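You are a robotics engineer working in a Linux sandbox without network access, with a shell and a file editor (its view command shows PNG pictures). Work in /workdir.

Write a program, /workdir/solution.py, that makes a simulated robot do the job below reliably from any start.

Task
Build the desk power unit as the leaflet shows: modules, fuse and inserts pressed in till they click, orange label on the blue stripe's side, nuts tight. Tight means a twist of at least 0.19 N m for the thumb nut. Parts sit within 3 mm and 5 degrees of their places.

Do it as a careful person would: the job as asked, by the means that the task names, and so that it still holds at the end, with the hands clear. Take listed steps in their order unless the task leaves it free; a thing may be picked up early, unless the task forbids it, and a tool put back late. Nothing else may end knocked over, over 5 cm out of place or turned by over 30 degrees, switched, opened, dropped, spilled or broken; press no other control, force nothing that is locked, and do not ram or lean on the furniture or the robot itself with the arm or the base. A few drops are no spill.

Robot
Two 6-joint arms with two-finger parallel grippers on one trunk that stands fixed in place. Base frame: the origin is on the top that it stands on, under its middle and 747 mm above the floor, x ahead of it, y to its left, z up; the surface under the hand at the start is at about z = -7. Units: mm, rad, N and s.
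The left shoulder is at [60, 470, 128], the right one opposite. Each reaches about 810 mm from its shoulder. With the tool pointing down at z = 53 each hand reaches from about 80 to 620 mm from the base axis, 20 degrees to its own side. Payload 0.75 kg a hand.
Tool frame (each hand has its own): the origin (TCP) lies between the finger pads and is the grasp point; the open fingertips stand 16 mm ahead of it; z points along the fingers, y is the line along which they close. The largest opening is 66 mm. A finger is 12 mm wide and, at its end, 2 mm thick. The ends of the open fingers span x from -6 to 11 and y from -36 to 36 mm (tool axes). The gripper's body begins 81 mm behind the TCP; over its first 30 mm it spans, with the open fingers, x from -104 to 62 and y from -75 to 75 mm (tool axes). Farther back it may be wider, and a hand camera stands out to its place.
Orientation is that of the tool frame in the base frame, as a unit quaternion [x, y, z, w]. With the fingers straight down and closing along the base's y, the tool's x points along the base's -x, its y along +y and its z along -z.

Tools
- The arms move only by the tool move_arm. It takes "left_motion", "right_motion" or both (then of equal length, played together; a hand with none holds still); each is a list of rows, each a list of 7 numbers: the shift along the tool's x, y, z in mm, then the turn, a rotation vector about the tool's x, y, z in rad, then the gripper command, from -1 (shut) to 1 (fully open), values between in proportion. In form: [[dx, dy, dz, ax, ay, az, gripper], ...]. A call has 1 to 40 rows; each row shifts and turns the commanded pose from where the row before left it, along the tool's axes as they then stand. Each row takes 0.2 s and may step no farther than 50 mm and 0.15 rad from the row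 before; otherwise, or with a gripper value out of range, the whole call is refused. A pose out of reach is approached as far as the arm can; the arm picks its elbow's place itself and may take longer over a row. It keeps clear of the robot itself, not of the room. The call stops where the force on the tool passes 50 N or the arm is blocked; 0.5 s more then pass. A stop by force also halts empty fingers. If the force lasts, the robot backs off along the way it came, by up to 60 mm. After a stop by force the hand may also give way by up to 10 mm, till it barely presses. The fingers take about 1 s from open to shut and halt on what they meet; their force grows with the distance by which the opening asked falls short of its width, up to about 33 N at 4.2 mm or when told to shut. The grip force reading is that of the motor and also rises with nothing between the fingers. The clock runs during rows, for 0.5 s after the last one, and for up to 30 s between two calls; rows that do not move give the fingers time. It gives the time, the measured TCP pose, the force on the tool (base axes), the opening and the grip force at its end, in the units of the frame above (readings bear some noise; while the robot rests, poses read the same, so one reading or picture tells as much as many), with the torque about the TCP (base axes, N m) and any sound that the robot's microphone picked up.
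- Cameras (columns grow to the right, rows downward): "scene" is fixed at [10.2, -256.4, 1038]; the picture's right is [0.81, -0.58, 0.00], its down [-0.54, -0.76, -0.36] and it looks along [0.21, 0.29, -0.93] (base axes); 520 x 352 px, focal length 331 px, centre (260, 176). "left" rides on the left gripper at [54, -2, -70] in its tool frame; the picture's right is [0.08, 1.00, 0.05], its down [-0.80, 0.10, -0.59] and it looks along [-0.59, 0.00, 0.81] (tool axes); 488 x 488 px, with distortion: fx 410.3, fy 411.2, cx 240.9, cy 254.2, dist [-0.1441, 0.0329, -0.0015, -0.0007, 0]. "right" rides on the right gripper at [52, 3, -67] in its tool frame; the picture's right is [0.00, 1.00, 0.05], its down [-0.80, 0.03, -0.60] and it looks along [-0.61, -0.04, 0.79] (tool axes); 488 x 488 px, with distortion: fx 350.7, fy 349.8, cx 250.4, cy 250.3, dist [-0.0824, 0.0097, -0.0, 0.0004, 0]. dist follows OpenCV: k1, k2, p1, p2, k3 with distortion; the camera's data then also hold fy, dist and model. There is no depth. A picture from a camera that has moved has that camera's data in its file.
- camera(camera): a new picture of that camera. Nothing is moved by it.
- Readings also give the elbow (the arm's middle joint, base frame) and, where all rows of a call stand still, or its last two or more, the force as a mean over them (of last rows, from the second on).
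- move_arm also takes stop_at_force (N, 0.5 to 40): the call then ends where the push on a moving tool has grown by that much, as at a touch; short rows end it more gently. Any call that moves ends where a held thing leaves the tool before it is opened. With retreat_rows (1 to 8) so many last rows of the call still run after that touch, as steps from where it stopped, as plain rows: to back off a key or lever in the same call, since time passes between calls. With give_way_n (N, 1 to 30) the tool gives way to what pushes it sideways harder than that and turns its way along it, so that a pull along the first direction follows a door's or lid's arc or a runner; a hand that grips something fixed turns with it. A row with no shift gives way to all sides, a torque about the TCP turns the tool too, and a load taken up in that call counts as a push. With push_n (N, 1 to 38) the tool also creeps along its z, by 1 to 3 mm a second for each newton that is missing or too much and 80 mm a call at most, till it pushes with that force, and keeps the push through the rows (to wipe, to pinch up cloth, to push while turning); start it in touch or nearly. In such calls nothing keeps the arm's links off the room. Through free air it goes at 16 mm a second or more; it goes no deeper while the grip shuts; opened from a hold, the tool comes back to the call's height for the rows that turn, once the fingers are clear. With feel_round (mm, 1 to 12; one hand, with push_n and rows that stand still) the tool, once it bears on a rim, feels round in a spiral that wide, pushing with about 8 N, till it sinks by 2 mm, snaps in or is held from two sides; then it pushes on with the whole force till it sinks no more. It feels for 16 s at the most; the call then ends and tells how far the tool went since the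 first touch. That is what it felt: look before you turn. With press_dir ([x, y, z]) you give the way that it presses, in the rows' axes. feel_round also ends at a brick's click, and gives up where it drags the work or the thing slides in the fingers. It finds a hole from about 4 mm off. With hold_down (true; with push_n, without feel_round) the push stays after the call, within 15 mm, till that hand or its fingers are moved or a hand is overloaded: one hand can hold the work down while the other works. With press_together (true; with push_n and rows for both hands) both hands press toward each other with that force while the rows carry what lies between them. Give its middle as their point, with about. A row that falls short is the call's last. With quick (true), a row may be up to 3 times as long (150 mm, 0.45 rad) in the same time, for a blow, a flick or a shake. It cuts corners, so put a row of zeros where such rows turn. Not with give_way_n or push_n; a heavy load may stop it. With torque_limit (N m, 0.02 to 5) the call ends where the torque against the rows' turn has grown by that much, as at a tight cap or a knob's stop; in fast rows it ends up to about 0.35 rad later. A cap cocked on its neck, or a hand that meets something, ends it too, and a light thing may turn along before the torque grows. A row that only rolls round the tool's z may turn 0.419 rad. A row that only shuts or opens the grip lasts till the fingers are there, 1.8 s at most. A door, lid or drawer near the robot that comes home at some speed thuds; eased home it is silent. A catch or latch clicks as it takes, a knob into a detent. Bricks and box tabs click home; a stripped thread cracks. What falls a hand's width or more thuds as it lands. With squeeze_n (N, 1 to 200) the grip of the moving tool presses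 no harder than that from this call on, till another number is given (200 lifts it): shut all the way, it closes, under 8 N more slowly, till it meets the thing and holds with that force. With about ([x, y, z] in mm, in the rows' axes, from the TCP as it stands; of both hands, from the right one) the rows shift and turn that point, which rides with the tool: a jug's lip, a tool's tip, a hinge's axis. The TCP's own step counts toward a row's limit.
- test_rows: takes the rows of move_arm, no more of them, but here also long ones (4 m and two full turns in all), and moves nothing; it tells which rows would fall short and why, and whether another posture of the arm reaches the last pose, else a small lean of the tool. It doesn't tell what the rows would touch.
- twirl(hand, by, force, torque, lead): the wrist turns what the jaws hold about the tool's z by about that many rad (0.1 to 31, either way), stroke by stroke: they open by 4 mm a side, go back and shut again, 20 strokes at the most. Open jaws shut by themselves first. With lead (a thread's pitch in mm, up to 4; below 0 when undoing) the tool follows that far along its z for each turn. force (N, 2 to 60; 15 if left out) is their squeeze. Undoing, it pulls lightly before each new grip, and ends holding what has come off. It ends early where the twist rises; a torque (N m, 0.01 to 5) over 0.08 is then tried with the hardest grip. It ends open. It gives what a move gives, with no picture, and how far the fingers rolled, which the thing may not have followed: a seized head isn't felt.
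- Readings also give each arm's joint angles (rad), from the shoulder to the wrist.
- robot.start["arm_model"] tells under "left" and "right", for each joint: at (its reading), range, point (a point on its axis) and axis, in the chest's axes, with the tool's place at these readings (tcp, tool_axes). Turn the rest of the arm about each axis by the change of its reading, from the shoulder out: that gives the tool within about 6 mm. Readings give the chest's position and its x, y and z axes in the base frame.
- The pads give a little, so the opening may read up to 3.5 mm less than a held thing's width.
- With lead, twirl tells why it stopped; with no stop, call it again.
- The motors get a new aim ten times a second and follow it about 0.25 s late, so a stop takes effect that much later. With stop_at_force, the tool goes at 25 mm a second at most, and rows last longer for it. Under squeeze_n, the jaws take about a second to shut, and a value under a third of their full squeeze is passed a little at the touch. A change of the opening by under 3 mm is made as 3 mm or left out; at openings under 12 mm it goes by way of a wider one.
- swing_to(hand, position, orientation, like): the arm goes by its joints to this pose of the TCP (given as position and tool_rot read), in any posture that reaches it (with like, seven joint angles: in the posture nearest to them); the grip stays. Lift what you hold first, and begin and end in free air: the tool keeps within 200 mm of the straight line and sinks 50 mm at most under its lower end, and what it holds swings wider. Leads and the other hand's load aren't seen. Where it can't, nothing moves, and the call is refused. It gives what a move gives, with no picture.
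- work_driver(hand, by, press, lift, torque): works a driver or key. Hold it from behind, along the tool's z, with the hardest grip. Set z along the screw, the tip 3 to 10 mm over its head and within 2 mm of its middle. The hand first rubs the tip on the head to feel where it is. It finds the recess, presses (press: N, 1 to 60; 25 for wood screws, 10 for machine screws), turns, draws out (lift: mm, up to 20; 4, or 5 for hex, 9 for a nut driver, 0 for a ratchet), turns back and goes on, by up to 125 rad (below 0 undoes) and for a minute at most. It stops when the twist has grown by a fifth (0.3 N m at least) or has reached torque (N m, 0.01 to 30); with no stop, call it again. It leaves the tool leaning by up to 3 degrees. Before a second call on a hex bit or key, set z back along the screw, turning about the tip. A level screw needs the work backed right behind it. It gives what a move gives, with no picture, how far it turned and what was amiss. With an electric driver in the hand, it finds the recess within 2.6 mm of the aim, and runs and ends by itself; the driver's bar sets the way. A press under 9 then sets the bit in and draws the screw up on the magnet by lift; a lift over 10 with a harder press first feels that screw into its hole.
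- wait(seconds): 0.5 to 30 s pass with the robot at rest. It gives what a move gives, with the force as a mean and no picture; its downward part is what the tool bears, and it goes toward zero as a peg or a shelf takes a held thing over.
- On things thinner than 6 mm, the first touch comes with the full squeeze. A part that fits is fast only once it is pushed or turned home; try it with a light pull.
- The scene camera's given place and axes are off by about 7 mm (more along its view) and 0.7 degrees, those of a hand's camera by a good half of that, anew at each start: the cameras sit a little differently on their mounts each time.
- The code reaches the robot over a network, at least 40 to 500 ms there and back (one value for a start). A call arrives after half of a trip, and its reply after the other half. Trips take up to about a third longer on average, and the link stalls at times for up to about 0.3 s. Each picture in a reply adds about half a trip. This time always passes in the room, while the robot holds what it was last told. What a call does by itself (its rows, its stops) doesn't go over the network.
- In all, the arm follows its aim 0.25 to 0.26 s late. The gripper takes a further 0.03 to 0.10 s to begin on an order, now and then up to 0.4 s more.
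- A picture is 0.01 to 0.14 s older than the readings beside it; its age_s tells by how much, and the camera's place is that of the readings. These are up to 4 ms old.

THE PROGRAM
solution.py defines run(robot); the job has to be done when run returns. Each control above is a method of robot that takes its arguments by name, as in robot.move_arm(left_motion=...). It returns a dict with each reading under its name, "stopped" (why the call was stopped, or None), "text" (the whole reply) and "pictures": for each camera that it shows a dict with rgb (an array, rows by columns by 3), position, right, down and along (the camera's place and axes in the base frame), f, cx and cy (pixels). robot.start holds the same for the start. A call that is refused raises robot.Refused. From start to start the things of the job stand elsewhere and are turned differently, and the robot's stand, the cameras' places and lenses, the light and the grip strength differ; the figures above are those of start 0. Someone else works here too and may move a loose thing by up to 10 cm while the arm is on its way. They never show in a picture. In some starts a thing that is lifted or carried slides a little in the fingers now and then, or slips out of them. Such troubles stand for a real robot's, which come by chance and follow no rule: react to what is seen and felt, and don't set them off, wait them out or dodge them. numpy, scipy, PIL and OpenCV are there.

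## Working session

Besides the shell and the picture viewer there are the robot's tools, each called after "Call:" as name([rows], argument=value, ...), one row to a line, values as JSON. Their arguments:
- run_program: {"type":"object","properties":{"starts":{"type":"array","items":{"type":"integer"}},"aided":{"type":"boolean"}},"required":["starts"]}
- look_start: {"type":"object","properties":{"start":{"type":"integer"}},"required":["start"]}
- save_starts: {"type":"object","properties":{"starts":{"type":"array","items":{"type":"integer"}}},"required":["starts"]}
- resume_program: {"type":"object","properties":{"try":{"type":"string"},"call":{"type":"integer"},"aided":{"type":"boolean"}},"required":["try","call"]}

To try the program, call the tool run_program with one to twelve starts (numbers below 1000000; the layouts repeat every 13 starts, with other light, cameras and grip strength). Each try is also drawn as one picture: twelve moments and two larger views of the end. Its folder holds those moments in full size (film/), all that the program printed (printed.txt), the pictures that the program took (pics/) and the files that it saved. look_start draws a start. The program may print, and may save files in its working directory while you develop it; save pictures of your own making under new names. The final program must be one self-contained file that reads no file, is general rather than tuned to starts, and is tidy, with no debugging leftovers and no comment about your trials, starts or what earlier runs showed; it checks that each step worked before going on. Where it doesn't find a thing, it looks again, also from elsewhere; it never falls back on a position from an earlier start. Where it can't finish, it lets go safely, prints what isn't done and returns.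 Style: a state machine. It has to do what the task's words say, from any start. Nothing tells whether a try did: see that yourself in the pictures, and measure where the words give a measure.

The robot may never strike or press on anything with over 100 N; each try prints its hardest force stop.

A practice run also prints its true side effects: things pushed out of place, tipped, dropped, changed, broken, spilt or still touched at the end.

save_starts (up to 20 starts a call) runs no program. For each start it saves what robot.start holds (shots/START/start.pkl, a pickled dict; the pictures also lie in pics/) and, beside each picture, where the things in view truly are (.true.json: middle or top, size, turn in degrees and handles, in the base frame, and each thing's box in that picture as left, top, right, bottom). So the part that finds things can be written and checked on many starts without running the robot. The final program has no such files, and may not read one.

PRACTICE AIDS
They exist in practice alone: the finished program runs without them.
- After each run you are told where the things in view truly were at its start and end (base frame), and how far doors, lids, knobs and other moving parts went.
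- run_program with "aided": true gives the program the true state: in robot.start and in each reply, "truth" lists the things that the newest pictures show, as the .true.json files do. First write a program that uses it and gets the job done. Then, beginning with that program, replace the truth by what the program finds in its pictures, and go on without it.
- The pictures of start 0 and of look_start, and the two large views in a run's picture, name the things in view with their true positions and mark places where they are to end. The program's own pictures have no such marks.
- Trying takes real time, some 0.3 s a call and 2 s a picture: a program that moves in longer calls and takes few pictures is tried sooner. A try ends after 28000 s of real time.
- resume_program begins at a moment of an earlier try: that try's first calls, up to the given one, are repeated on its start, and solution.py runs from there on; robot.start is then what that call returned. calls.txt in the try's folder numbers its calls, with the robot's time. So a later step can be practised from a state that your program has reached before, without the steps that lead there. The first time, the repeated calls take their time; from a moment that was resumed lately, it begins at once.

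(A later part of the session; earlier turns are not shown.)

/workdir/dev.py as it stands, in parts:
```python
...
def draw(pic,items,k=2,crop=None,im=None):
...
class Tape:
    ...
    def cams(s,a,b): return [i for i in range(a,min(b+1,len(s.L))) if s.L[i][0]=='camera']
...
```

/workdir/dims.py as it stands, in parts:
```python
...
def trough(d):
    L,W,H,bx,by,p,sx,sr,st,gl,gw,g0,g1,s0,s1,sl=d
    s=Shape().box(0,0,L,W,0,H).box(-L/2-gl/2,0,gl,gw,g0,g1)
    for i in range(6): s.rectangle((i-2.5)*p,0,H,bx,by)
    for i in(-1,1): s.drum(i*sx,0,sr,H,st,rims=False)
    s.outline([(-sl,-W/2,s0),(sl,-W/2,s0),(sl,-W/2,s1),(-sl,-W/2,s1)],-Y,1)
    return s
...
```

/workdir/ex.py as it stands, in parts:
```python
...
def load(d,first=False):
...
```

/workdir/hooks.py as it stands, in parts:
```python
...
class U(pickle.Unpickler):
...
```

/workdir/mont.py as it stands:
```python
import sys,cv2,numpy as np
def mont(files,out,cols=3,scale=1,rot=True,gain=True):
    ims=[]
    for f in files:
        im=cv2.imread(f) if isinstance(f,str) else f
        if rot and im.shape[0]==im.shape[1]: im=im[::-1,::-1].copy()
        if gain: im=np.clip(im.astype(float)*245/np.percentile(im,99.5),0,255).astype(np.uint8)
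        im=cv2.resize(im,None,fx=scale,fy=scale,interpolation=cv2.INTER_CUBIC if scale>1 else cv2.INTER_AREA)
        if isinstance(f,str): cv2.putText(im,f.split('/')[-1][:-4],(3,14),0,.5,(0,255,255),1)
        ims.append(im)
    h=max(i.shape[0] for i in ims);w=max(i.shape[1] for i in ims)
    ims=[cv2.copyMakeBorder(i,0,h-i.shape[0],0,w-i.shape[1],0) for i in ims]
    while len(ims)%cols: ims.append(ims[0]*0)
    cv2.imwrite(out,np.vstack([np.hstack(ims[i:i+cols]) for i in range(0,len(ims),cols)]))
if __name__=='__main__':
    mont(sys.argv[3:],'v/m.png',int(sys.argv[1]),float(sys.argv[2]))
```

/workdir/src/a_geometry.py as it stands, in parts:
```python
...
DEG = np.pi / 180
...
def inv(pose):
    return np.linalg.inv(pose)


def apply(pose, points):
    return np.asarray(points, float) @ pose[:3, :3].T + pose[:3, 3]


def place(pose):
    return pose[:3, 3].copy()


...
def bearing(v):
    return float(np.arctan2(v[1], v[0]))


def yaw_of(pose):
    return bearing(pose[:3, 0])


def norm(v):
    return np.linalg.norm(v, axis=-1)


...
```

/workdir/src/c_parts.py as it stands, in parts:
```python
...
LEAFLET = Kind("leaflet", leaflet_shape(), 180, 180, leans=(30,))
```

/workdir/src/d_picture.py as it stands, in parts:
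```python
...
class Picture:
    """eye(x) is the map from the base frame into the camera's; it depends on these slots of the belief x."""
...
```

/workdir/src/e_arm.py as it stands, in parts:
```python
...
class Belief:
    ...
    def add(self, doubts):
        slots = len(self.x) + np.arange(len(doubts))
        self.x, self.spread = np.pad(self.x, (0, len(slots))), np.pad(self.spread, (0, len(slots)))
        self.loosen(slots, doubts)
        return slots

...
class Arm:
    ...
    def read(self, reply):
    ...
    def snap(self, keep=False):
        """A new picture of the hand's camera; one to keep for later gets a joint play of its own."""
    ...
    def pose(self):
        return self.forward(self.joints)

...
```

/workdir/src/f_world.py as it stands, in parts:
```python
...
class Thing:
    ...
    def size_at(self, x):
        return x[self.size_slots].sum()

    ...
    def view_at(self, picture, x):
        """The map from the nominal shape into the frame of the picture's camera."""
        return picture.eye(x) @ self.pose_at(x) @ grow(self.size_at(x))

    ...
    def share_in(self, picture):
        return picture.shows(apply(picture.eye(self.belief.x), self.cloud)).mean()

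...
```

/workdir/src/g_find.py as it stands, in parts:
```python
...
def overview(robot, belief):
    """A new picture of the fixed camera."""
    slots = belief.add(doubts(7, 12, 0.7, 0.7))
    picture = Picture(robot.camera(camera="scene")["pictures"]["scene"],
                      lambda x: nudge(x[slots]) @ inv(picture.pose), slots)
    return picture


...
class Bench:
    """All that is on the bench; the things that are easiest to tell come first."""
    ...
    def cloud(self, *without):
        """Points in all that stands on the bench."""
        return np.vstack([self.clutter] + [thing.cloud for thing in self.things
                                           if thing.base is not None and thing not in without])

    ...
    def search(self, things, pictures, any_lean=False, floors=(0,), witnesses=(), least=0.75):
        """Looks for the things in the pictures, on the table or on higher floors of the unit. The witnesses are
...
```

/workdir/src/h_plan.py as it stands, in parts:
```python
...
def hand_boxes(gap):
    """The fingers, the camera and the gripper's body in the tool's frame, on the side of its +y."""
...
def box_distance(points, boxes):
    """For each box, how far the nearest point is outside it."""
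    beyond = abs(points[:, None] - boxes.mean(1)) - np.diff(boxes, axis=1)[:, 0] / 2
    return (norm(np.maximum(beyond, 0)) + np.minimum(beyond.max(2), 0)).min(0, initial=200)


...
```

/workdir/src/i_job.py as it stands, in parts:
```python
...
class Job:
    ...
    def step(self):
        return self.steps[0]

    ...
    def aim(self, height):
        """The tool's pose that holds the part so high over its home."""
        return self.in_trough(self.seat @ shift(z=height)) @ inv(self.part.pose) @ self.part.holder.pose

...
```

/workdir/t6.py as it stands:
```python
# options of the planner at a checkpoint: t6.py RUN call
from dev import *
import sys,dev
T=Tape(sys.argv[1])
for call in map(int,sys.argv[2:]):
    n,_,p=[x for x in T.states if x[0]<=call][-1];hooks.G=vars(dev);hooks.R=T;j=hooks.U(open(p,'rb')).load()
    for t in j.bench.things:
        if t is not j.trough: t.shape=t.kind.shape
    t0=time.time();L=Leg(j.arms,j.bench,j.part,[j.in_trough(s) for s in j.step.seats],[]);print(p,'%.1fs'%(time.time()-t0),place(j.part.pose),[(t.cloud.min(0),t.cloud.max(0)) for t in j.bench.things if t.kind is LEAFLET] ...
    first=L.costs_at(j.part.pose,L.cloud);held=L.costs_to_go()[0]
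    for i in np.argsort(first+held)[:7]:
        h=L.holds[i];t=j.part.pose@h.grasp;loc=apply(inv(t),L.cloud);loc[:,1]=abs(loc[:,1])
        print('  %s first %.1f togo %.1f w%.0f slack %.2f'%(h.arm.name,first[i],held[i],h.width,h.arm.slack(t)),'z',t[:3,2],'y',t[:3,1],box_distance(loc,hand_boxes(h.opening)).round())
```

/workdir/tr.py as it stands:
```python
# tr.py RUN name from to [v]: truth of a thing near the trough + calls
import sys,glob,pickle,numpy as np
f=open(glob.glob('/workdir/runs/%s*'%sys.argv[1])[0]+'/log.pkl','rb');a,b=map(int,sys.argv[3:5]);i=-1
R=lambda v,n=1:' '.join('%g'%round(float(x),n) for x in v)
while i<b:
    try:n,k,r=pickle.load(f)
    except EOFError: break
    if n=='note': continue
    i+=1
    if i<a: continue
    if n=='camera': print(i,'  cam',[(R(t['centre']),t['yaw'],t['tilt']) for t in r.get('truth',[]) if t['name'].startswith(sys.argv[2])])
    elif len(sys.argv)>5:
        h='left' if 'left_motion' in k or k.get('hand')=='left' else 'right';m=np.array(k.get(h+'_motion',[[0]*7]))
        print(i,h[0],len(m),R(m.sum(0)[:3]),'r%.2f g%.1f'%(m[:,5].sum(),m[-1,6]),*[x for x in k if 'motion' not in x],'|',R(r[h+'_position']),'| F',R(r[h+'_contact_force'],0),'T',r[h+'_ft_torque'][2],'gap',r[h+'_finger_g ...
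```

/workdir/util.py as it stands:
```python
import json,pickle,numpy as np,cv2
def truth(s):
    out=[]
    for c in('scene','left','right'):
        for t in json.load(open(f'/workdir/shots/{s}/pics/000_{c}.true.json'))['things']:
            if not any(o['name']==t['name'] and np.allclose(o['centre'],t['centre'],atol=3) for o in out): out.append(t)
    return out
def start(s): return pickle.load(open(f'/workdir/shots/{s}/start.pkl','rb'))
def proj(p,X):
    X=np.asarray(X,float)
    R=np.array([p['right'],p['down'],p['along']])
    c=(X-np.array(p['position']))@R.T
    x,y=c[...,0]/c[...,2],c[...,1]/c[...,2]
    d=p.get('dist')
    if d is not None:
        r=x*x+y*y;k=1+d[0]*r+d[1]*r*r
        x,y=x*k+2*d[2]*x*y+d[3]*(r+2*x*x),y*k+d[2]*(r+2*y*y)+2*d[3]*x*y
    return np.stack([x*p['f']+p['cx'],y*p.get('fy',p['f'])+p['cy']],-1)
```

View /workdir/v/m.png

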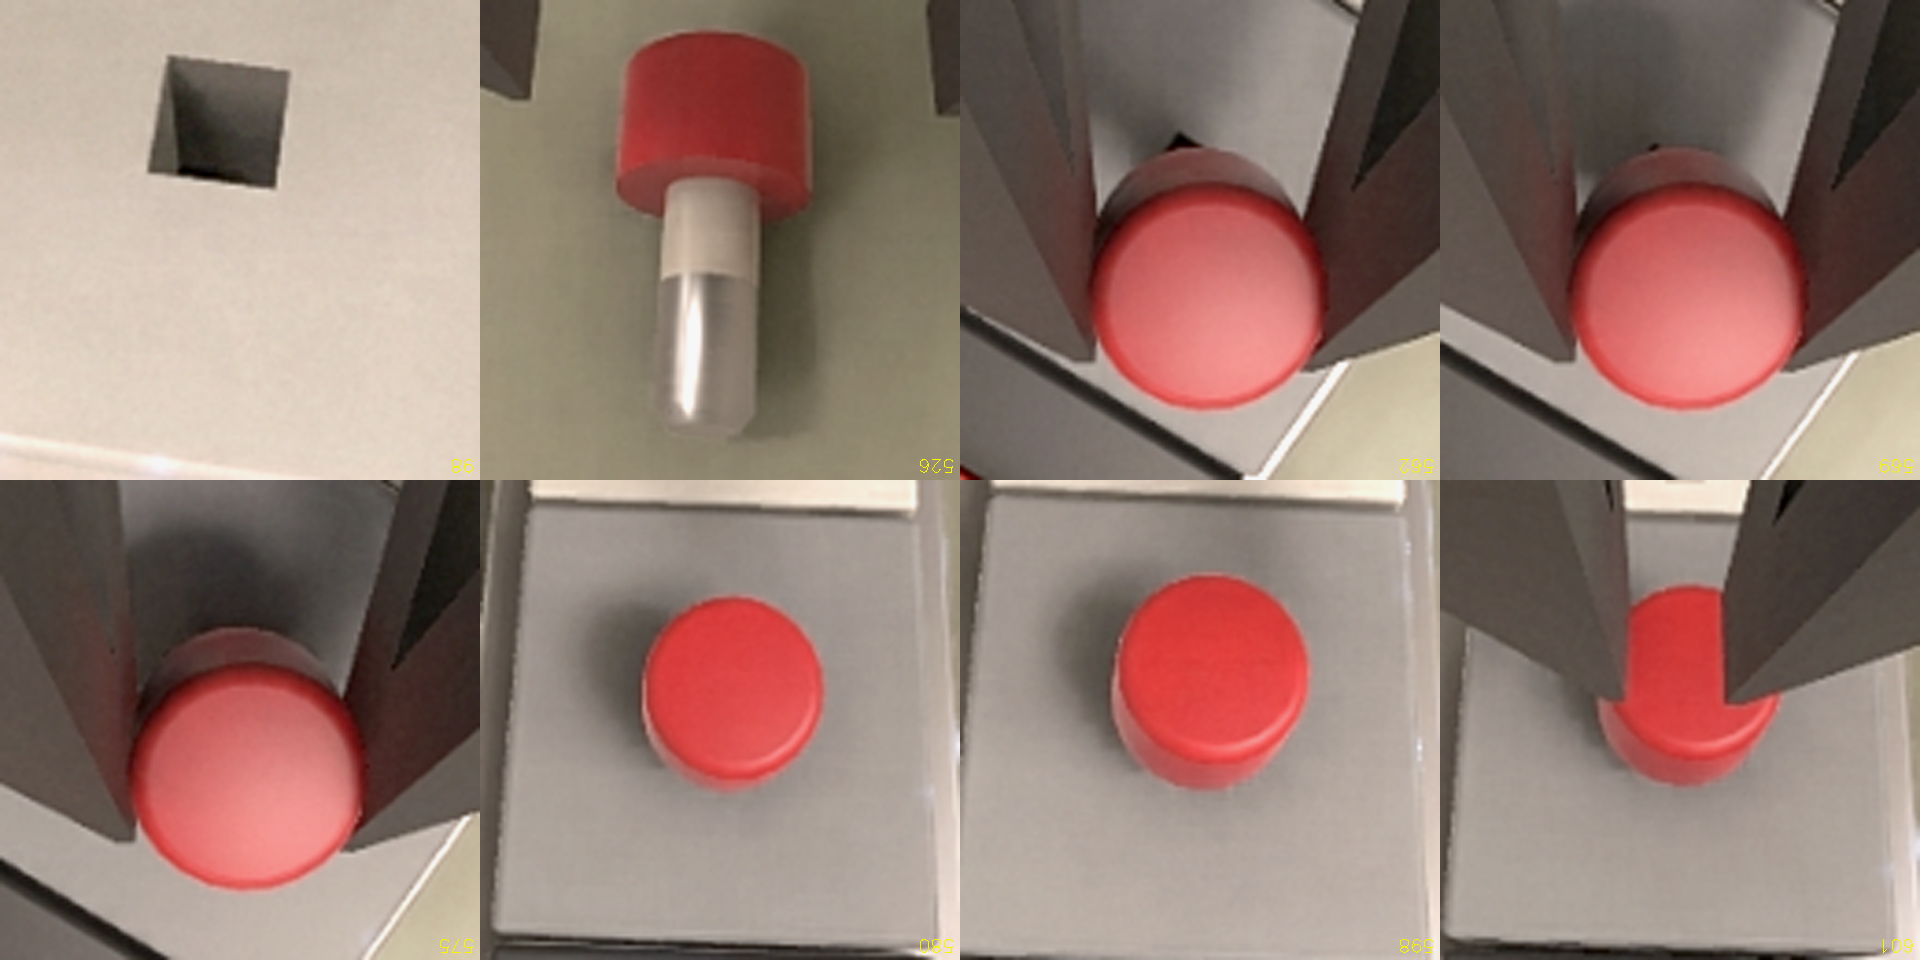

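```bash
cd /workdir
sed -n '/enter fuse carrier/,/recover/p' runs/029_start110/out.txt | cut -c1-170 | head -60; python tr.py 029_start110 "" 503 530 v | python -c "
import sys,re
for l in sys.stdin:
    if 'cam' in l: 
        v=eval(l[l.index('['):]);print(l[:9],[x for x in v if x[0].split()[0]<'375' and 0<float(x[0].split()[1])<100])
    else: print(l[:170].rstrip())"
```

```text
== enter fuse carrier call 500 t956 cpu118
   #501 fuse carr q0.73 c1.00 x1.0 n14  
   #501 socket tr q0.88 c0.70 x0.4 n350  
   #503 fuse carr q0.62 c0.98 x0.2 n14  
   #503 socket tr q0.79 c0.74 x0.8 n355  
   #505 fuse carr q0.61 c0.99 x0.2 n14  
   #505 socket tr q0.80 c0.74 x0.2 n355  
  down h18.7 [-0.4  0.7 18.   0.1  0.6 -0.3] 
   ! 507 stopped in row 2 (right hand): it sank and bears again, or is held from two sides; the commanded pose is now the measured one  
   #508 fuse carr q0.57 c0.94 x0.9 n14  
   #508 socket tr q0.74 c0.71 x1.4 n343  
  felt h7.7 [-0.   0.2  7.4  0.5 -0.7 -2.8] 
   #510 fuse carr q0.62 c0.95 x0.6 n14  
   #510 socket tr q0.76 c0.71 x0.6 n334  
  in h9.9 [-0.1  0.   9.5 -1.9  0.5 -2.3] 
   ! 511  pop 
   slid 0.10751408686836444 0.6250308407619856 [ 0.5 -0.   1.3  0.1  0.7  0.1]
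   #512 fuse carr q0.63 c1.00 x0.4 n15  
   slid 0.47942979974387284 0.7327342737089246 [ 5.2 -1.8 -0.   0.  -0.   1.9]
   #512 socket tr q0.73 c0.69 x1.6 n336  
  felt h13.8 [ 0.8  0.8 13.2  0.6  6.4  1.7] 
   #514 fuse carr q0.72 c1.00 x2.3 n16  
   #514 socket tr q0.80 c0.81 x1.3 n368  
  felt h37.2 [ 0.3  0.8 35.8  1.2 16.   1.3] 
   #516 fuse carr q0.77 c1.00 x0.5 n16  
   #516 socket tr q0.80 c0.81 x0.8 n365  
   ! 517  snap 
   #518 fuse carr q0.64 c1.00 x0.7 n15  
   #518 socket tr q0.81 c0.77 x1.0 n345  
   #523 fuse carr q0.58 c1.00 x1.0 n16  
   #523 socket tr q0.80 c0.78 x0.6 n353  
  down h23.3 [-4.7 -4.6 22.4  0.  -0.1  0.1] ['right']
   #530 fuse carr q0.71 c1.00 x0.6 n16  
   #530 socket tr q0.81 c0.64 x0.7 n376  
   #532 fuse carr q0.73 c1.00 x0.4 n16  
   #532 socket tr q0.77 c0.64 x0.3 n362  
   #537 fuse carr q0.69 c1.00 x0.5 n16  
   #537 socket tr q0.78 c0.72 x0.3 n361  
  down h21.7 [-2.2  1.6 20.8 -1.1  2.1  0.1] ['right']
   slid 0.23554274753815294 0.44885334095363083 [-0.1 -0.1  1.7 -0.   4.9 -0. ]
   #544 fuse carr q0.45 c1.00 x0.8 n14  
TROUBLE the fuse carrier has shifted in the fingers
== recover fuse carrier call 544 t1075 cpu123
== enter fuse carrier call 593 t1182 cpu141
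   #594 fuse carr q0.68 c1.00 x0.9 n14  
   #594 socket tr q0.77 c0.93 x0.8 n465  
   #596 fuse carr q0.65 c1.00 x0.6 n14  
   #596 socket tr q0.75 c0.94 x0.7 n475  
   #597 fuse carr q0.65 c1.00 x0.4 n14  
   #597 socket tr q0.76 c0.94 x0.2 n475  
  down h15.2 [ 0.1 -0.5 14.6 -0.4  0.6  0.3] 
   #600 fuse carr q0.65 c1.00 x0.2 n14  
   #600 socket tr q0.76 c0.88 x0.7 n461  
  in h8.5 [-0.  -0.1  8.2 -0.2  0.4 -0. ] 
   #602 fuse carr q0.64 c1.00 x0.1 n14  
   #602 socket tr q0.76 c0.88 x0.8 n450  
  in h8.0 [ 0.1 -0.1  7.7  0.   0.1  0.3] 
== check fuse carrier call 604 t1196 cpu142
   #607 socket tr q0.81 c0.89 x1.5 n394  
   #607 fuse carr q0.72 c0.99 x1.3 n25  
503   cam [('370 21 23', -82.0, 0), ('361 82 22', 98.0, 0), ('368 38 22', -82.0, 0), ('361 82 60', -86.0, 1)]
504 r 4 -0.9 -0 0.4 r0.00 g-1.0 | 357.9 75 73.9 | F 1 1 3 T 0.15 gap 14.7
505   cam [('370 21 23', -82.0, 0), ('361 82 22', 98.0, 0), ('368 38 22', -82.0, 0), ('361 82 60', -86.0, 1)]
506 r 12 -7 -0.7 7.1 r-0.00 g-1.0 | 358.7 74.9 69.8 | F -1 -3 11 T 0.22 gap 14.7
507 r 2 0 -0 0 r0.00 g-1.0 push_n feel_round press_dir | 358.4 76 59.5 | F -1 -2 1 T -0.03 gap 14.7 ): it sank and bears again, or is held fro
508   cam [('371 22 23', -82.0, 0), ('362 83 22', 98.0, 0), ('368 40 22', -82.0, 0), ('362 83 45', -90.0, 3)]
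509 r 6 -7.1 0.4 6.1 r-0.02 g-1.0 | 359.6 75.7 60.9 | F -7 -7 10 T -0.9 gap 14.7
510   cam [('371 22 23', -82.0, 0), ('362 83 22', 98.0, 0), ('368 40 22', -82.0, 0), ('362 83 47', -89.0, 3)]
511 r 2 0 0 -0 r-0.00 g-1.0 push_n feel_round press_dir | 357.8 75.6 62.3 | F 2 8 12 T -0.07 gap 14.7  pop
512   cam [('370 28 23', -80.0, 0), ('359 88 24', 100.0, 2), ('367 45 22', -80.0, 0), ('360 87 50', -84.0, 5)]
513 r 2 0 -0 0 r-0.00 g-1.0 push_n feel_round press_dir | 358.9 71.2 80.3 | F 4 -1 11 T -0.08 gap 14.7
514   cam [('372 26 23', -80.0, 0), ('361 87 23', 100.0, 0), ('369 44 22', -80.0, 0), ('362 84 71', -87.0, 9)]
515 r 5 -5.7 -1.2 1.8 r0.01 g-1.0 | 358.3 70.5 81 | F 2 -1 14 T -0.03 gap 14.7
516   cam [('372 26 23', -80.0, 0), ('361 87 23', 100.0, 0), ('369 44 22', -80.0, 0), ('362 84 71', -87.0, 9)]
517 r 18 2.3 1.2 12.8 r0.03 g-1.0 | 353.2 82.4 73.9 | F -6 -10 9 T -0.08 gap 14.5  snap
518   cam [('372 26 23', -80.0, 0), ('361 87 22', 100.0, 0), ('369 44 22', -80.0, 0), ('355 90 57', -88.0, 9)]
519 r 6 -4.4 6.3 -2.1 r0.02 g-1.0 | 353.3 82.9 73.7 | F -3 -7 11 T 0.2 gap 14.5
520 r 6 -4 4.8 -1.7 r0.02 g-1.0 | 353.4 82.9 73.6 | F -8 -10 11 T 0.0 gap 14.5
521 r 6 -4 4.7 -1.8 r-0.00 g-1.0 | 353.5 83.1 73.4 | F -8 -8 12 T 0.03 gap 14.7
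522 r 6 -4.4 4.7 -2.3 r0.01 g-1.0 | 353.5 83.2 73.5 | F -3 1 13 T 0.24 gap 14.7
523   cam [('372 26 23', -80.0, 0), ('361 87 22', 100.0, 0), ('369 44 22', -80.0, 0), ('356 91 57', -89.0, 11)]
524 r 5 -4.4 4.5 -2.1 r0.00 g-1.0 | 353.5 83.3 73.5 | F -4 -1 14 T 0.04 gap 14.7
525 r 5 -4.4 4.5 -2 r-0.00 g-1.0 | 353.3 83.4 73.8 | F -9 -2 11 T -0.11 gap 14.7
526 r 5 -4.2 4.6 -2.1 r0.01 g-1.0 | 353.4 83.3 73.8 | F -9 -0 12 T -0.05 gap 14.7
527 r 6 -4.6 4.5 -1.6 r0.00 g-1.0 | 353.3 83.2 73.7 | F -9 0 13 T 0.08 gap 14.7
528 r 13 -9.6 -1.7 9.2 r0.01 g-1.0 | 353.6 83.3 73.5 | F -7 2 23 T 0.33 gap 14.7
529 r 9 17.1 3.1 -16 r-0.01 g-1.0 | 360.4 78.4 73.3 | F -2 7 8 T 0.02 gap 14.7
530   cam [('372 26 23', -81.0, 0), ('362 87 22', 100.0, 0), ('369 44 22', -81.0, 0), ('363 86 57', -89.0, 11)]
```

```bash
cd /workdir && python - <<'EOF'
from dev import *
T=Tape('029_start110')
for i in list(range(504,532)):
    n,k,r=T.L[i]
    if n=='camera': continue
    print(i,np.array(r['right_joint angles']).round(3).tolist(),r['right_position'],r['right_contact_force'],r['right_ft_torque'],k.get('push_n',''),r['time'])
for i in (511,513,520): print([l for l in T.L[i][2]['text'].splitlines() if not l.startswith(('left','right_','chest'))])
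EOF
python mont.py 4 0.5 runs/029_start110/f0508.jpg runs/029_start110/f0512.jpg runs/029_start110/f0514.jpg runs/029_start110/f0523.jpg
```

```text
504 [0.915, 0.668, 0.0, 1.279, 0.799, 0.744, 1.808] [357.9, 75.0, 73.9] [0.7, 1.3, 3.2] [-0.13, 0.06, 0.15]  960.7
506 [0.911, 0.675, 0.0, 1.29, 0.827, 0.733, 1.785] [358.7, 74.9, 69.8] [-0.9, -3.3, 10.7] [-0.21, 0.27, 0.22]  964.1
507 [0.927, 0.675, 0.0, 1.314, 0.803, 0.668, 1.827] [358.4, 76.0, 59.5] [-0.7, -2.3, 1.3] [-0.04, -0.08, -0.03] 5 974.0
509 [0.911, 0.689, 0.0, 1.295, 0.843, 0.714, 1.813] [359.6, 75.7, 60.9] [-7.4, -6.9, 9.9] [-2.07, -0.38, -0.9]  976.3
511 [0.883, 0.703, 0.0, 1.309, 1.012, 0.761, 1.553] [357.8, 75.6, 62.3] [2.0, 8.1, 12.1] [-2.92, -0.44, -0.07] 9 993.5
513 [0.853, 0.661, 0.0, 1.405, 1.271, 0.752, 1.321] [358.9, 71.2, 80.3] [3.5, -0.6, 10.9] [-1.98, -0.06, -0.08] 11 1011.0
515 [0.855, 0.654, 0.0, 1.419, 1.288, 0.742, 1.29] [358.3, 70.5, 81.0] [1.6, -1.3, 14.3] [-2.25, -0.17, -0.03]  1013.0
517 [0.93, 0.695, 0.0, 1.218, 0.738, 0.787, 1.855] [353.2, 82.4, 73.9] [-6.1, -9.8, 9.4] [0.1, 0.0, -0.08]  1017.6
519 [0.929, 0.696, 0.0, 1.216, 0.75, 0.789, 1.85] [353.3, 82.9, 73.7] [-2.9, -7.0, 10.9] [-0.17, 0.22, 0.2]  1019.9
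520 [0.927, 0.698, 0.0, 1.216, 0.754, 0.791, 1.857] [353.4, 82.9, 73.6] [-7.7, -9.9, 11.4] [0.03, -0.01, 0.0]  1021.7
521 [0.925, 0.7, 0.0, 1.215, 0.761, 0.792, 1.85] [353.5, 83.1, 73.4] [-7.7, -7.9, 12.2] [-0.03, 0.08, 0.03]  1023.5
522 [0.927, 0.7, 0.0, 1.213, 0.754, 0.792, 1.855] [353.5, 83.2, 73.5] [-2.8, 0.8, 13.2] [-0.11, 0.3, 0.24]  1025.2
524 [0.929, 0.7, 0.0, 1.213, 0.749, 0.791, 1.866] [353.5, 83.3, 73.5] [-4.5, -0.6, 13.6] [0.15, 0.34, 0.04]  1027.2
525 [0.932, 0.7, 0.0, 1.21, 0.733, 0.791, 1.869] [353.3, 83.4, 73.8] [-9.4, -2.3, 11.0] [0.36, 0.22, -0.11]  1028.9
526 [0.932, 0.7, 0.0, 1.21, 0.731, 0.791, 1.873] [353.4, 83.3, 73.8] [-8.9, -0.3, 12.5] [0.4, 0.37, -0.05]  1030.5
527 [0.932, 0.7, 0.0, 1.21, 0.731, 0.791, 1.868] [353.3, 83.2, 73.7] [-9.4, 0.1, 12.7] [0.27, 0.46, 0.08]  1032.2
528 [0.932, 0.696, 0.0, 1.22, 0.742, 0.778, 1.864] [353.6, 83.3, 73.5] [-7.0, 1.5, 22.7] [-0.05, 0.56, 0.33]  1035.4
529 [0.922, 0.691, 0.0, 1.223, 0.724, 0.777, 1.861] [360.4, 78.4, 73.3] [-2.5, 6.7, 7.8] [0.18, 0.16, 0.02]  1037.8
531 [0.913, 0.695, 0.0, 1.223, 0.757, 0.785, 1.843] [360.8, 77.6, 72.8] [-8.5, -2.6, 16.3] [0.15, 0.02, -0.01]  1040.4
['time: 993.5', "right joints allow a turn about the tool's z of: [1.396, -4.538]", 'the right tool went since the first touch: [-1.3, 0.3, 2.9]', 'heard: pop']
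['time: 1011.0', "right joints allow a turn about the tool's z of: [1.745, -4.363]", 'the right tool went since the first touch: [2.4, -4.4, 19.1]']
['time: 1021.7', "right joints allow a turn about the tool's z of: [1.222, -4.887]"]
```

View /workdir/v/m.png

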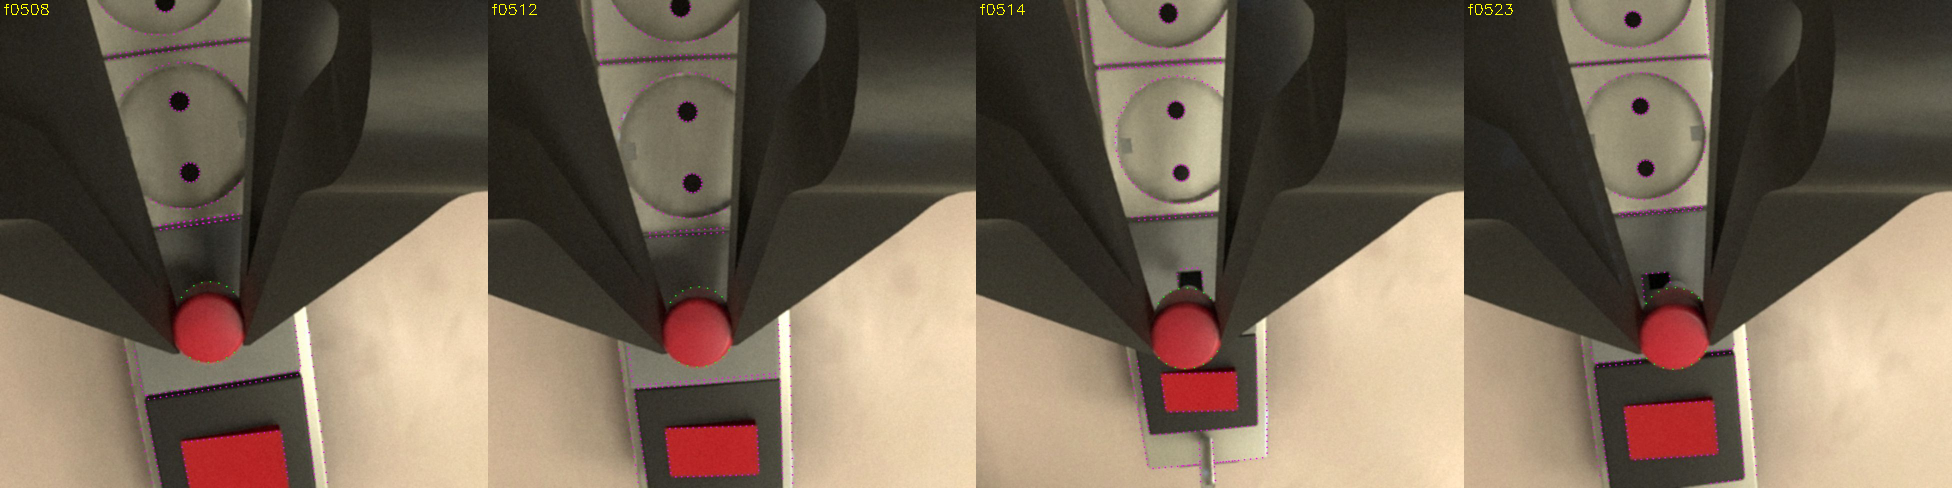

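```bash
cd /workdir && cat > t8.py <<'EOF'
from dev import *
import sys,dev,glob,re
for d in sorted(glob.glob('runs/02[79]_*') if len(sys.argv)<2 else glob.glob('runs/%s*'%sys.argv[1])):
    out=open(d+'/out.txt').read();T=None
    for m in re.finditer(r'== enter (fuse carrier|network insert) call (\d+)(.*?)\n== \w+ \w+ \w+ call (\d+)',out,re.S):
        T=T or Tape(d[5:]);hooks.G=vars(dev);hooks.R=T;j=hooks.U(open(d+'/state%s_enter.pkl'%m[2],'rb')).load()
        tool=j.aim(j.step.loose);loc=apply(inv(tool),j.trough.cloud);loc[:,1]=abs(loc[:,1]);loc=loc[norm(loc)>45]
        z=(inv(j.trough.pose)@tool)[:3,2];h=j.leg.hold.arm.name
        tq=max(norm(np.array(T.L[i][2][h+'_ft_torque'])) for i in range(int(m[2]),int(m[4])) if T.L[i][0]=='move_arm')
        print(d[5:],m[1][:4],h[0],'back dir %4.0f lean %.0f'%(bearing(-z)/DEG,np.arccos(-z[2])/DEG),box_distance(loc,hand_boxes(17))[3:6].round(),'Tmax %.1f'%tq,*[a[0]+b.split('.')[0] for a,b in re.findall(r'(down|felt|in) h([-\d.]+)',m[3])])
EOF
python t8.py | sort -k2,2 -s
```

```text
027_start1010 fuse r back dir  -60 lean 45 [21. 85. 55.] Tmax 0.2 d19 f6 i6 i6
027_start1012 fuse r back dir   30 lean 45 [19. 83. 34.] Tmax 0.2 d19 f7 i7 i7
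027_start51 fuse r back dir  -60 lean 45 [20. 83. 54.] Tmax 0.5 d18 f13 i13 i12 d20 f14 i14 i6
027_start52 fuse r back dir   30 lean 45 [19. 84. 32.] Tmax 0.3 d19 f12 i7 i5
027_start54 fuse r back dir   30 lean 45 [21. 84. 34.] Tmax 0.3 d15 i9 i6
027_start58 fuse r back dir    0 lean 46 [18. 84. 35.] Tmax 2.5 d15 i14 i13 d15 i11 i12 d18 f4
029_start105 fuse l back dir  180 lean 45 [18. 82. 32.] Tmax 0.3 d19 f5
029_start108 fuse r back dir  -60 lean 45 [21. 85. 55.] Tmax 0.3 d18 f6 i6
029_start109 fuse r back dir  180 lean 45 [17. 81. 32.] Tmax 0.3 d19 f13 i7 i6
029_start110 fuse r back dir    0 lean 45 [19. 84. 36.] Tmax 3.0 d18 f7 i9 f13 f37 d23 d21
029_start110 fuse l back dir  150 lean 44 [13. 80. 38.] Tmax 0.2 d15 i8 i8
029_start111 fuse l back dir  150 lean 46 [17. 83. 37.] Tmax 0.3 d18 f5
029_start112 fuse r back dir -150 lean 44 [12. 79. 39.] Tmax 0.3 d18 f9 i6 i4
029_start113 fuse l back dir  150 lean 45 [18. 82. 34.] Tmax 0.3 d16 f7 i7
029_start114 fuse r back dir  -60 lean 45 [18. 82. 53.] Tmax 0.3 d14 i9 i7
029_start115 fuse r back dir   30 lean 45 [19. 83. 33.] Tmax 0.3 d18 f13 i12 f7 i7
029_start116 fuse r back dir  -60 lean 46 [20. 84. 54.] Tmax 0.4 d19 f12 i7 i6
027_start1010 netw r back dir   -0 lean 46 [19. 83. 32.] Tmax 0.3 d18 f3
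027_start1010 netw r back dir    0 lean 45 [20. 87. 46.] Tmax 0.4 d17 f13 i5
027_start1012 netw l back dir  180 lean 44 [22. 86. 50.] Tmax 0.5 d17 f2
027_start1012 netw r back dir    0 lean 45 [20. 84. 36.] Tmax 0.3 d14 i3
027_start51 netw r back dir   -0 lean 46 [18. 83. 32.] Tmax 0.3 d16 f11 i3
027_start51 netw r back dir    0 lean 45 [18. 82. 36.] Tmax 0.3 d15 f3
027_start52 netw r back dir   -0 lean 44 [18. 82. 34.] Tmax 0.3 d10 i4
027_start52 netw r back dir   -0 lean 45 [15. 80. 37.] Tmax 0.3 d15 f1
027_start54 netw r back dir   -1 lean 45 [18. 83. 32.] Tmax 0.3 d15 f0
027_start54 netw r back dir    0 lean 45 [19. 83. 35.] Tmax 0.3 d17 f1
027_start58 netw r back dir   97 lean 0 [ 54.  82. 100.] Tmax 0.2 d12 i2
027_start58 netw r back dir   -0 lean 45 [13. 79. 39.] Tmax 0.2 d11 i2
029_start105 netw r back dir    0 lean 45 [19. 83. 33.] Tmax 0.3 d16 f0
029_start105 netw r back dir   -0 lean 45 [17. 81. 35.] Tmax 0.3 d16 f8 i4
029_start108 netw r back dir   -0 lean 45 [19. 83. 34.] Tmax 0.2 d16 f1
029_start108 netw r back dir   -0 lean 46 [13. 78. 39.] Tmax 0.3 d16 f2
029_start109 netw l back dir   -0 lean 44 [18. 82. 33.] Tmax 0.3 d18 f2
029_start109 netw l back dir   -0 lean 45 [15. 80. 36.] Tmax 0.3 d17 f2
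029_start110 netw r back dir -120 lean 0 [ 58.  86. 104.] Tmax 0.4 d15 f0
029_start110 netw r back dir   -0 lean 45 [13. 79. 39.] Tmax 0.2 d10 i5
029_start111 netw r back dir   -1 lean 45 [19. 83. 33.] Tmax 0.4 d17 f4
029_start111 netw r back dir   -0 lean 45 [15. 80. 35.] Tmax 0.5 d16 f4
029_start112 netw l back dir   -0 lean 45 [17. 83. 32.] Tmax 0.3 d17 f4
029_start112 netw l back dir   -0 lean 45 [14. 79. 38.] Tmax 0.2 d13 i2
029_start113 netw r back dir   -0 lean 46 [19. 83. 32.] Tmax 0.2 d17 f1
029_start113 netw r back dir   -1 lean 44 [19. 83. 35.] Tmax 0.2 d17 f3
029_start114 netw r back dir   -0 lean 46 [17. 82. 32.] Tmax 0.2 d11 i2
029_start114 netw r back dir   -0 lean 30 [29. 94. 58.] Tmax 0.2 d17 f1
029_start115 netw r back dir    0 lean 44 [17. 81. 32.] Tmax 0.6 d17 f18 d16 f5
029_start115 netw r back dir    0 lean 45 [19. 83. 35.] Tmax 0.3 d17 f7 i1
029_start116 netw r back dir   -0 lean 46 [19. 84. 33.] Tmax 0.6 d17 f0
029_start116 netw r back dir   -0 lean 44 [17. 81. 36.] Tmax 0.3 d12 i2
```

```bash
cd /workdir && sed -i 's/\[3:6\]/[5:]/' t8.py && python t8.py | sort -k2,2 -s | awk 'NR<=17 || NR%4==0'
```

```text
027_start1010 fuse r back dir  -60 lean 45 [55. 72.] Tmax 0.2 d19 f6 i6 i6
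027_start1012 fuse r back dir   30 lean 45 [34. 11.] Tmax 0.2 d19 f7 i7 i7
027_start51 fuse r back dir  -60 lean 45 [54. 71.] Tmax 0.5 d18 f13 i13 i12 d20 f14 i14 i6
027_start52 fuse r back dir   30 lean 45 [32. 15.] Tmax 0.3 d19 f12 i7 i5
027_start54 fuse r back dir   30 lean 45 [34. 11.] Tmax 0.3 d15 i9 i6
027_start58 fuse r back dir    0 lean 46 [35.  4.] Tmax 2.5 d15 i14 i13 d15 i11 i12 d18 f4
029_start105 fuse l back dir  180 lean 45 [32. 47.] Tmax 0.3 d19 f5
029_start108 fuse r back dir  -60 lean 45 [55. 74.] Tmax 0.3 d18 f6 i6
029_start109 fuse r back dir  180 lean 45 [32. 49.] Tmax 0.3 d19 f13 i7 i6
029_start110 fuse r back dir    0 lean 45 [36.  7.] Tmax 3.0 d18 f7 i9 f13 f37 d23 d21
029_start110 fuse l back dir  150 lean 44 [38. 61.] Tmax 0.2 d15 i8 i8
029_start111 fuse l back dir  150 lean 46 [37. 57.] Tmax 0.3 d18 f5
029_start112 fuse r back dir -150 lean 44 [39. 61.] Tmax 0.3 d18 f9 i6 i4
029_start113 fuse l back dir  150 lean 45 [34. 53.] Tmax 0.3 d16 f7 i7
029_start114 fuse r back dir  -60 lean 45 [53. 71.] Tmax 0.3 d14 i9 i7
029_start115 fuse r back dir   30 lean 45 [33. 10.] Tmax 0.3 d18 f13 i12 f7 i7
029_start116 fuse r back dir  -60 lean 46 [54. 71.] Tmax 0.4 d19 f12 i7 i6
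027_start1012 netw l back dir  180 lean 44 [50. 20.] Tmax 0.5 d17 f2
027_start52 netw r back dir   -0 lean 44 [34. 45.] Tmax 0.3 d10 i4
027_start58 netw r back dir   97 lean 0 [100. 111.] Tmax 0.2 d12 i2
029_start108 netw r back dir   -0 lean 45 [34. 47.] Tmax 0.2 d16 f1
029_start110 netw r back dir -120 lean 0 [104. 115.] Tmax 0.4 d15 f0
029_start112 netw l back dir   -0 lean 45 [32. 45.] Tmax 0.3 d17 f4
029_start114 netw r back dir   -0 lean 46 [32. 43.] Tmax 0.2 d11 i2
029_start116 netw r back dir   -0 lean 46 [33. 39.] Tmax 0.6 d17 f0
```

```bash
cd /workdir
cat > t9.py <<'EOF'
from dev import *
import sys,dev,glob,re,collections
S=collections.defaultdict(list);H=collections.Counter()
for d in sorted(glob.glob('runs/%s*'%sys.argv[1])):
    out=open(d+'/out.txt').read();T=Tape(d[5:]);M=[(int(m[3]),m[1],m[2]) for m in re.finditer(r'== (\w+) (.*)call (\d+)',out)]
    for i,(n,k,r) in enumerate(T.L):
        if r.get('heard'): H[str(r['heard']),n]+=1
        if n!='move_arm': continue
        h='left' if 'left_motion' in k else 'right';st=[m for m in M if m[0]<i][-1]
        S[st[1]].append((round(float(norm(np.array(r[h+'_ft_torque']))),2),d[-3:],i,st[2][:4],r[h+'_contact_force'][2]))
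for s,v in S.items():
    v.sort(reverse=True);print(s,len(v),'p50 %.2f p99 %.2f'%tuple(np.percentile([x[0] for x in v],[50,99])));seen=set()
    print('    ',*[x for x in v if (x[1],x[3]) not in seen and not seen.add((x[1],x[3]))][:5])
print(H)
EOF
python t9.py 029
```

```text
survey 221 p50 0.21 p99 0.27
     (0.29, '110', 8, 'swit', 3.2) (0.27, '116', 8, 'swit', 2.5) (0.27, '111', 6, 'swit', 3.2) (0.27, '109', 26, 'swit', 1.9) (0.27, '108', 8, 'swit', 2.3)
inspect 439 p50 0.20 p99 0.28
     (0.29, '116', 565, 'thum', 0.2) (0.29, '116', 111, 'fuse', -2.5) (0.28, '116', 65, 'swit', 2.0) (0.28, '111', 538, 'cove', -3.9) (0.28, '109', 63, 'swit', -5.2)
pick 945 p50 0.22 p99 0.82
     (4.3, '110', 400, 'netw', 34.2) (0.98, '110', 587, 'fuse', 21.3) (0.61, '105', 339, 'char', 10.5) (0.55, '112', 487, 'fuse', 12.1) (0.52, '108', 212, 'sock', 11.3)
relay 188 p50 0.23 p99 0.49
     (0.81, '115', 339, 'char', 13.6) (0.62, '109', 59, 'swit', 9.9) (0.47, '116', 352, 'netw', 10.1) (0.44, '105', 277, 'data', 8.1) (0.42, '112', 59, 'swit', 7.1)
bring 357 p50 0.22 p99 0.29
     (0.31, '116', 123, 'fuse', -0.3) (0.31, '116', 75, 'swit', -4.3) (0.29, '114', 146, 'sock', -2.4) (0.29, '109', 552, 'cove', -0.6) (0.29, '109', 378, 'netw', -5.3)
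enter 1415 p50 0.21 p99 0.54
     (2.95, '110', 511, 'fuse', 12.1) (0.76, '116', 139, 'fuse', 11.9) (0.63, '105', 605, 'cove', 6.5) (0.6, '116', 381, 'netw', 1.3) (0.56, '116', 556, 'cove', 5.5)
check 430 p50 0.20 p99 0.28
     (0.3, '116', 320, 'char', -2.7) (0.29, '115', 718, 'thum', 1.0) (0.28, '116', 593, 'thum', 0.7) (0.28, '116', 286, 'data', -1.5) (0.28, '114', 305, 'char', -4.3)
press 897 p50 0.22 p99 0.67
     (0.97, '111', 284, 'data', 33.6) (0.88, '114', 84, 'swit', 36.8) (0.82, '105', 256, 'sock', 25.7) (0.79, '113', 188, 'sock', 32.6) (0.72, '111', 334, 'char', 26.6)
hunt 16 p50 0.21 p99 0.26
     (0.26, '105', 116, 'fuse', -5.8) (0.24, '111', 196, 'sock', -2.9) (0.23, '110', 556, 'fuse', -6.6) (0.22, '110', 364, 'netw', -4.3)
tighten 1529 p50 0.20 p99 0.59
     (0.79, '112', 669, 'thum', 0.1) (0.67, '108', 812, 'thum', -0.2) (0.65, '114', 667, 'thum', 15.6) (0.63, '115', 728, 'thum', 18.3) (0.62, '110', 794, 'thum', 6.0)
finish 40 p50 0.22 p99 0.29
     (0.3, '116', 817, ' ', -5.2) (0.27, '114', 767, ' ', -3.2) (0.27, '109', 858, ' ', 1.4) (0.25, '113', 869, ' ', -3.6) (0.25, '108', 830, ' ', -3.8)
recover 31 p50 0.21 p99 0.80
     (0.82, '110', 418, 'netw', 4.5) (0.25, '110', 553, 'fuse', -5.2) (0.24, '108', 186, 'sock', -5.5) (0.23, '115', 325, 'char', -4.2) (0.22, '113', 430, 'netw', -4.6)
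Counter({('snap', 'move_arm'): 91, ('pop', 'move_arm'): 1})
```

```bash
cd /workdir/runs/028_start105 && ls pics | grep scene.png; ls pics | grep png | wc -l; cat pics/$(ls pics | grep scene.json | tail -1) | head -c 600; echo; awk '/camera/{n++; print n": "$0}' calls.txt | head -0; python - <<'EOF'
import glob,json,numpy as np
L=[l.split() for l in open('calls.txt')];cams=[l for l in L if l[-1]=='camera']
F=sorted(glob.glob('pics/*.json'))[3:];print(len(F),len(cams))
for i,f in enumerate(F):
    if any('scene' in g for g in F[max(i-3,0):i+6]) and i>30:
        d=json.load(open(f));print(f,cams[i][:2],np.round(d['position']),np.round(d['along'],2))
EOF
```

```text
000_scene.png
055_scene.png
660_scene.png
686_scene.png
229
{"position": [-150.5, 1244.5, 1235.9], "right": [-0.9584, -0.2853, 0.0], "down": [-0.1946, 0.6538, -0.7312], "along": [0.2086, -0.7008, -0.6822], "f": 483.6, "cx": 260.0, "cy": 176.0, "age_s": 0.075}
226 226
pics/642_left.json ['588', '1089.2'] [429. -25. 156.] [ 0.02  0.42 -0.91]
pics/643_right.json ['589', '1089.7'] [ 402. -145.  231.] [-0.07 -0.21 -0.98]
pics/645_left.json ['591', '1095.2'] [429. -26. 134.] [ 0.02  0.41 -0.91]
pics/646_right.json ['592', '1095.8'] [ 402. -144.  231.] [-0.07 -0.2  -0.98]
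pics/652_right.json ['598', '1106.4'] [432.  29. 166.] [-0.09 -0.51 -0.86]
pics/660_scene.json ['605', '1123.2'] [-150. 1244. 1236.] [ 0.21 -0.7  -0.68]
pics/662_left.json ['607', '1128.3'] [214. -55. 298.] [-0.08  0.66 -0.75]
pics/664_left.json ['609', '1131.5'] [421. 136. 306.] [ 0.23  0.59 -0.78]
pics/666_left.json ['611', '1136.9'] [193. 172. 310.] [ 0.1  -0.61 -0.78]
pics/672_right.json ['617', '1152.1'] [204.  58. 304.] [-0.02 -0.66 -0.75]
pics/674_right.json ['619', '1155.2'] [ 416. -130.  307.] [ 0.28 -0.61 -0.74]
pics/676_right.json ['621', '1160.6'] [ 197. -174.  313.] [ 0.12  0.62 -0.78]
pics/678_right.json ['623', '1164.5'] [ 492. -182.  312.] [-0.61  0.04 -0.79]
pics/681_right.json ['626', '1179.8'] [ 644. -317.  187.] [-0.5   0.32 -0.8 ]
pics/686_scene.json ['630', '1189.8'] [-150. 1244. 1236.] [ 0.21 -0.7  -0.68]
pics/688_left.json ['632', '1194.6'] [211. -53. 300.] [-0.07  0.65 -0.75]
pics/690_left.json ['634', '1197.7'] [420. 134. 305.] [ 0.23  0.59 -0.77]
pics/692_left.json ['636', '1203.1'] [195. 175. 310.] [ 0.1  -0.61 -0.78]
```

```bash
cd /workdir && cat > t10.py <<'EOF'
# replay the survey of a run without log from its pics: t10.py RUN START_PKL_OR_RUN
from dev import *
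import sys,dev,glob,json
def note(tag,o,out,*g):
    if tag=='identify' and o.kind in(LEAFLET,):
        out=sorted(out,key=lambda x:-x[0]);print(o.kind.name,*['%.2f'%w+('' if v['base'] is None else '@%d,%d y%d'%(*v['base'][:2,3],yaw_of(v['base'])*57.3)) for w,_,_,v in out[:4]],sep=' | ')
dev.note=note
class R:
    start=Tape(sys.argv[2]).start
    def camera(s,camera): return {'pictures':{camera:s.now}}
for p in R.start['pictures'].values(): p['rgb']=cv2.imdecode(p['rgb'],1)
r=R();B=Belief();A={h:Arm(r,B,h) for h in('left','right')};P=[]
def loadpic(f):
    h=f.split('_')[-1][:-5];r.now={**json.load(open(f)),'rgb':cv2.imread(f[:-4]+'png')[:,:,::-1]}
    if h=='scene': return overview(r,B)
    t=Picture(r.now).pose@inv(Picture(r.start['pictures'][h]).pose)@tool(r.start,h)
    A[h].read({**r.start,h+'_position':place(t),h+'_tool_rot':Rotation.from_matrix(t[:3,:3]).as_quat()});return A[h].snap(True)
P=[loadpic(f) for f in sorted(glob.glob('runs/%s/pics/*.json'%sys.argv[1]))[3:24]]
W=Bench(B,A.values());W.search(W.things[:3],P[-1:],witnesses=P[:-1],least=.95);W.search(W.missing,P[:-1]);W.search(W.missing,P[:-1],True)
L=W.things[2];print(L.base is not None and (L.cloud.min(0),L.cloud.max(0),L.size_at(B.x)))
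P+=[loadpic(glob.glob('runs/%s/pics/%s_*.json'%(sys.argv[1],n))[0]) for n in sys.argv[3:]]
S=[P[20]]+sorted(P[:20],key=lambda p:-L.share_in(p))[:3]+P[21:]
mont([cv2.resize(draw(p,[(L.shape,L.view_at(p,B.x))]),(640,640)) for p in S],'v/m.png',3,1,rot=False)
EOF
python t10.py 028_start105 029_start105 681; grep "id | leaflet" runs/029*/out.txt | cut -c1-150
```

```text
leaflet | 1.02@214,670 y-94 | 0.98@154,675 y-94 | 0.95 | 0.95@174,665 y-92
(array([  4.4, 587.5,  -3.8]), array([438.9, 774.1, 263.2]), np.float64(0.9968175497871667))
runs/029_start105/out.txt:   id | leaflet | 1.00@214,670,0 y-94 l30  | 0.97@164,665,0 y-92 l30  | 0.96@334,650,0 y-92 l30 
runs/029_start108/out.txt:   id | leaflet | 1.35@535,20,0 y169 l30  | 0.95 | 0.68@620,415,0 y2 l30 
runs/029_start109/out.txt:   id | leaflet | 1.27@575,-5,0 y178 l30  | 1.06@610,5,0 y180 l30  | 0.95
runs/029_start110/out.txt:   id | leaflet | 1.43@580,45,0 y-173 l30  | 1.35@605,90,0 y-174 l30  | 1.31@610,25,0 y-174 l30 
runs/029_start111/out.txt:   id | leaflet | 1.42@590,40,0 y176 l30  | 1.40@590,85,0 y174 l30  | 1.40@580,20,0 y174 l30 
runs/029_start112/out.txt:   id | leaflet | 1.46@553,-35,0 y176 l30  | 1.37@578,-60,0 y177 l30  | 0.95
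runs/029_start113/out.txt:   id | leaflet | 1.32@607,-30,0 y-178 l30  | 1.08@637,-50,0 y180 l30  | 0.95
runs/029_start114/out.txt:   id | leaflet | 1.43@630,20,0 y174 l30  | 0.95 | 0.69@500,40,0 y-5 l30 
runs/029_start115/out.txt:   id | leaflet | 1.45@610,-100,0 y176 l30  | 0.95 | 0.86@655,-170,0 y177 l30 
runs/029_start116/out.txt:   id | leaflet | 1.41@520,-50,0 y-173 l30  | 0.95
```

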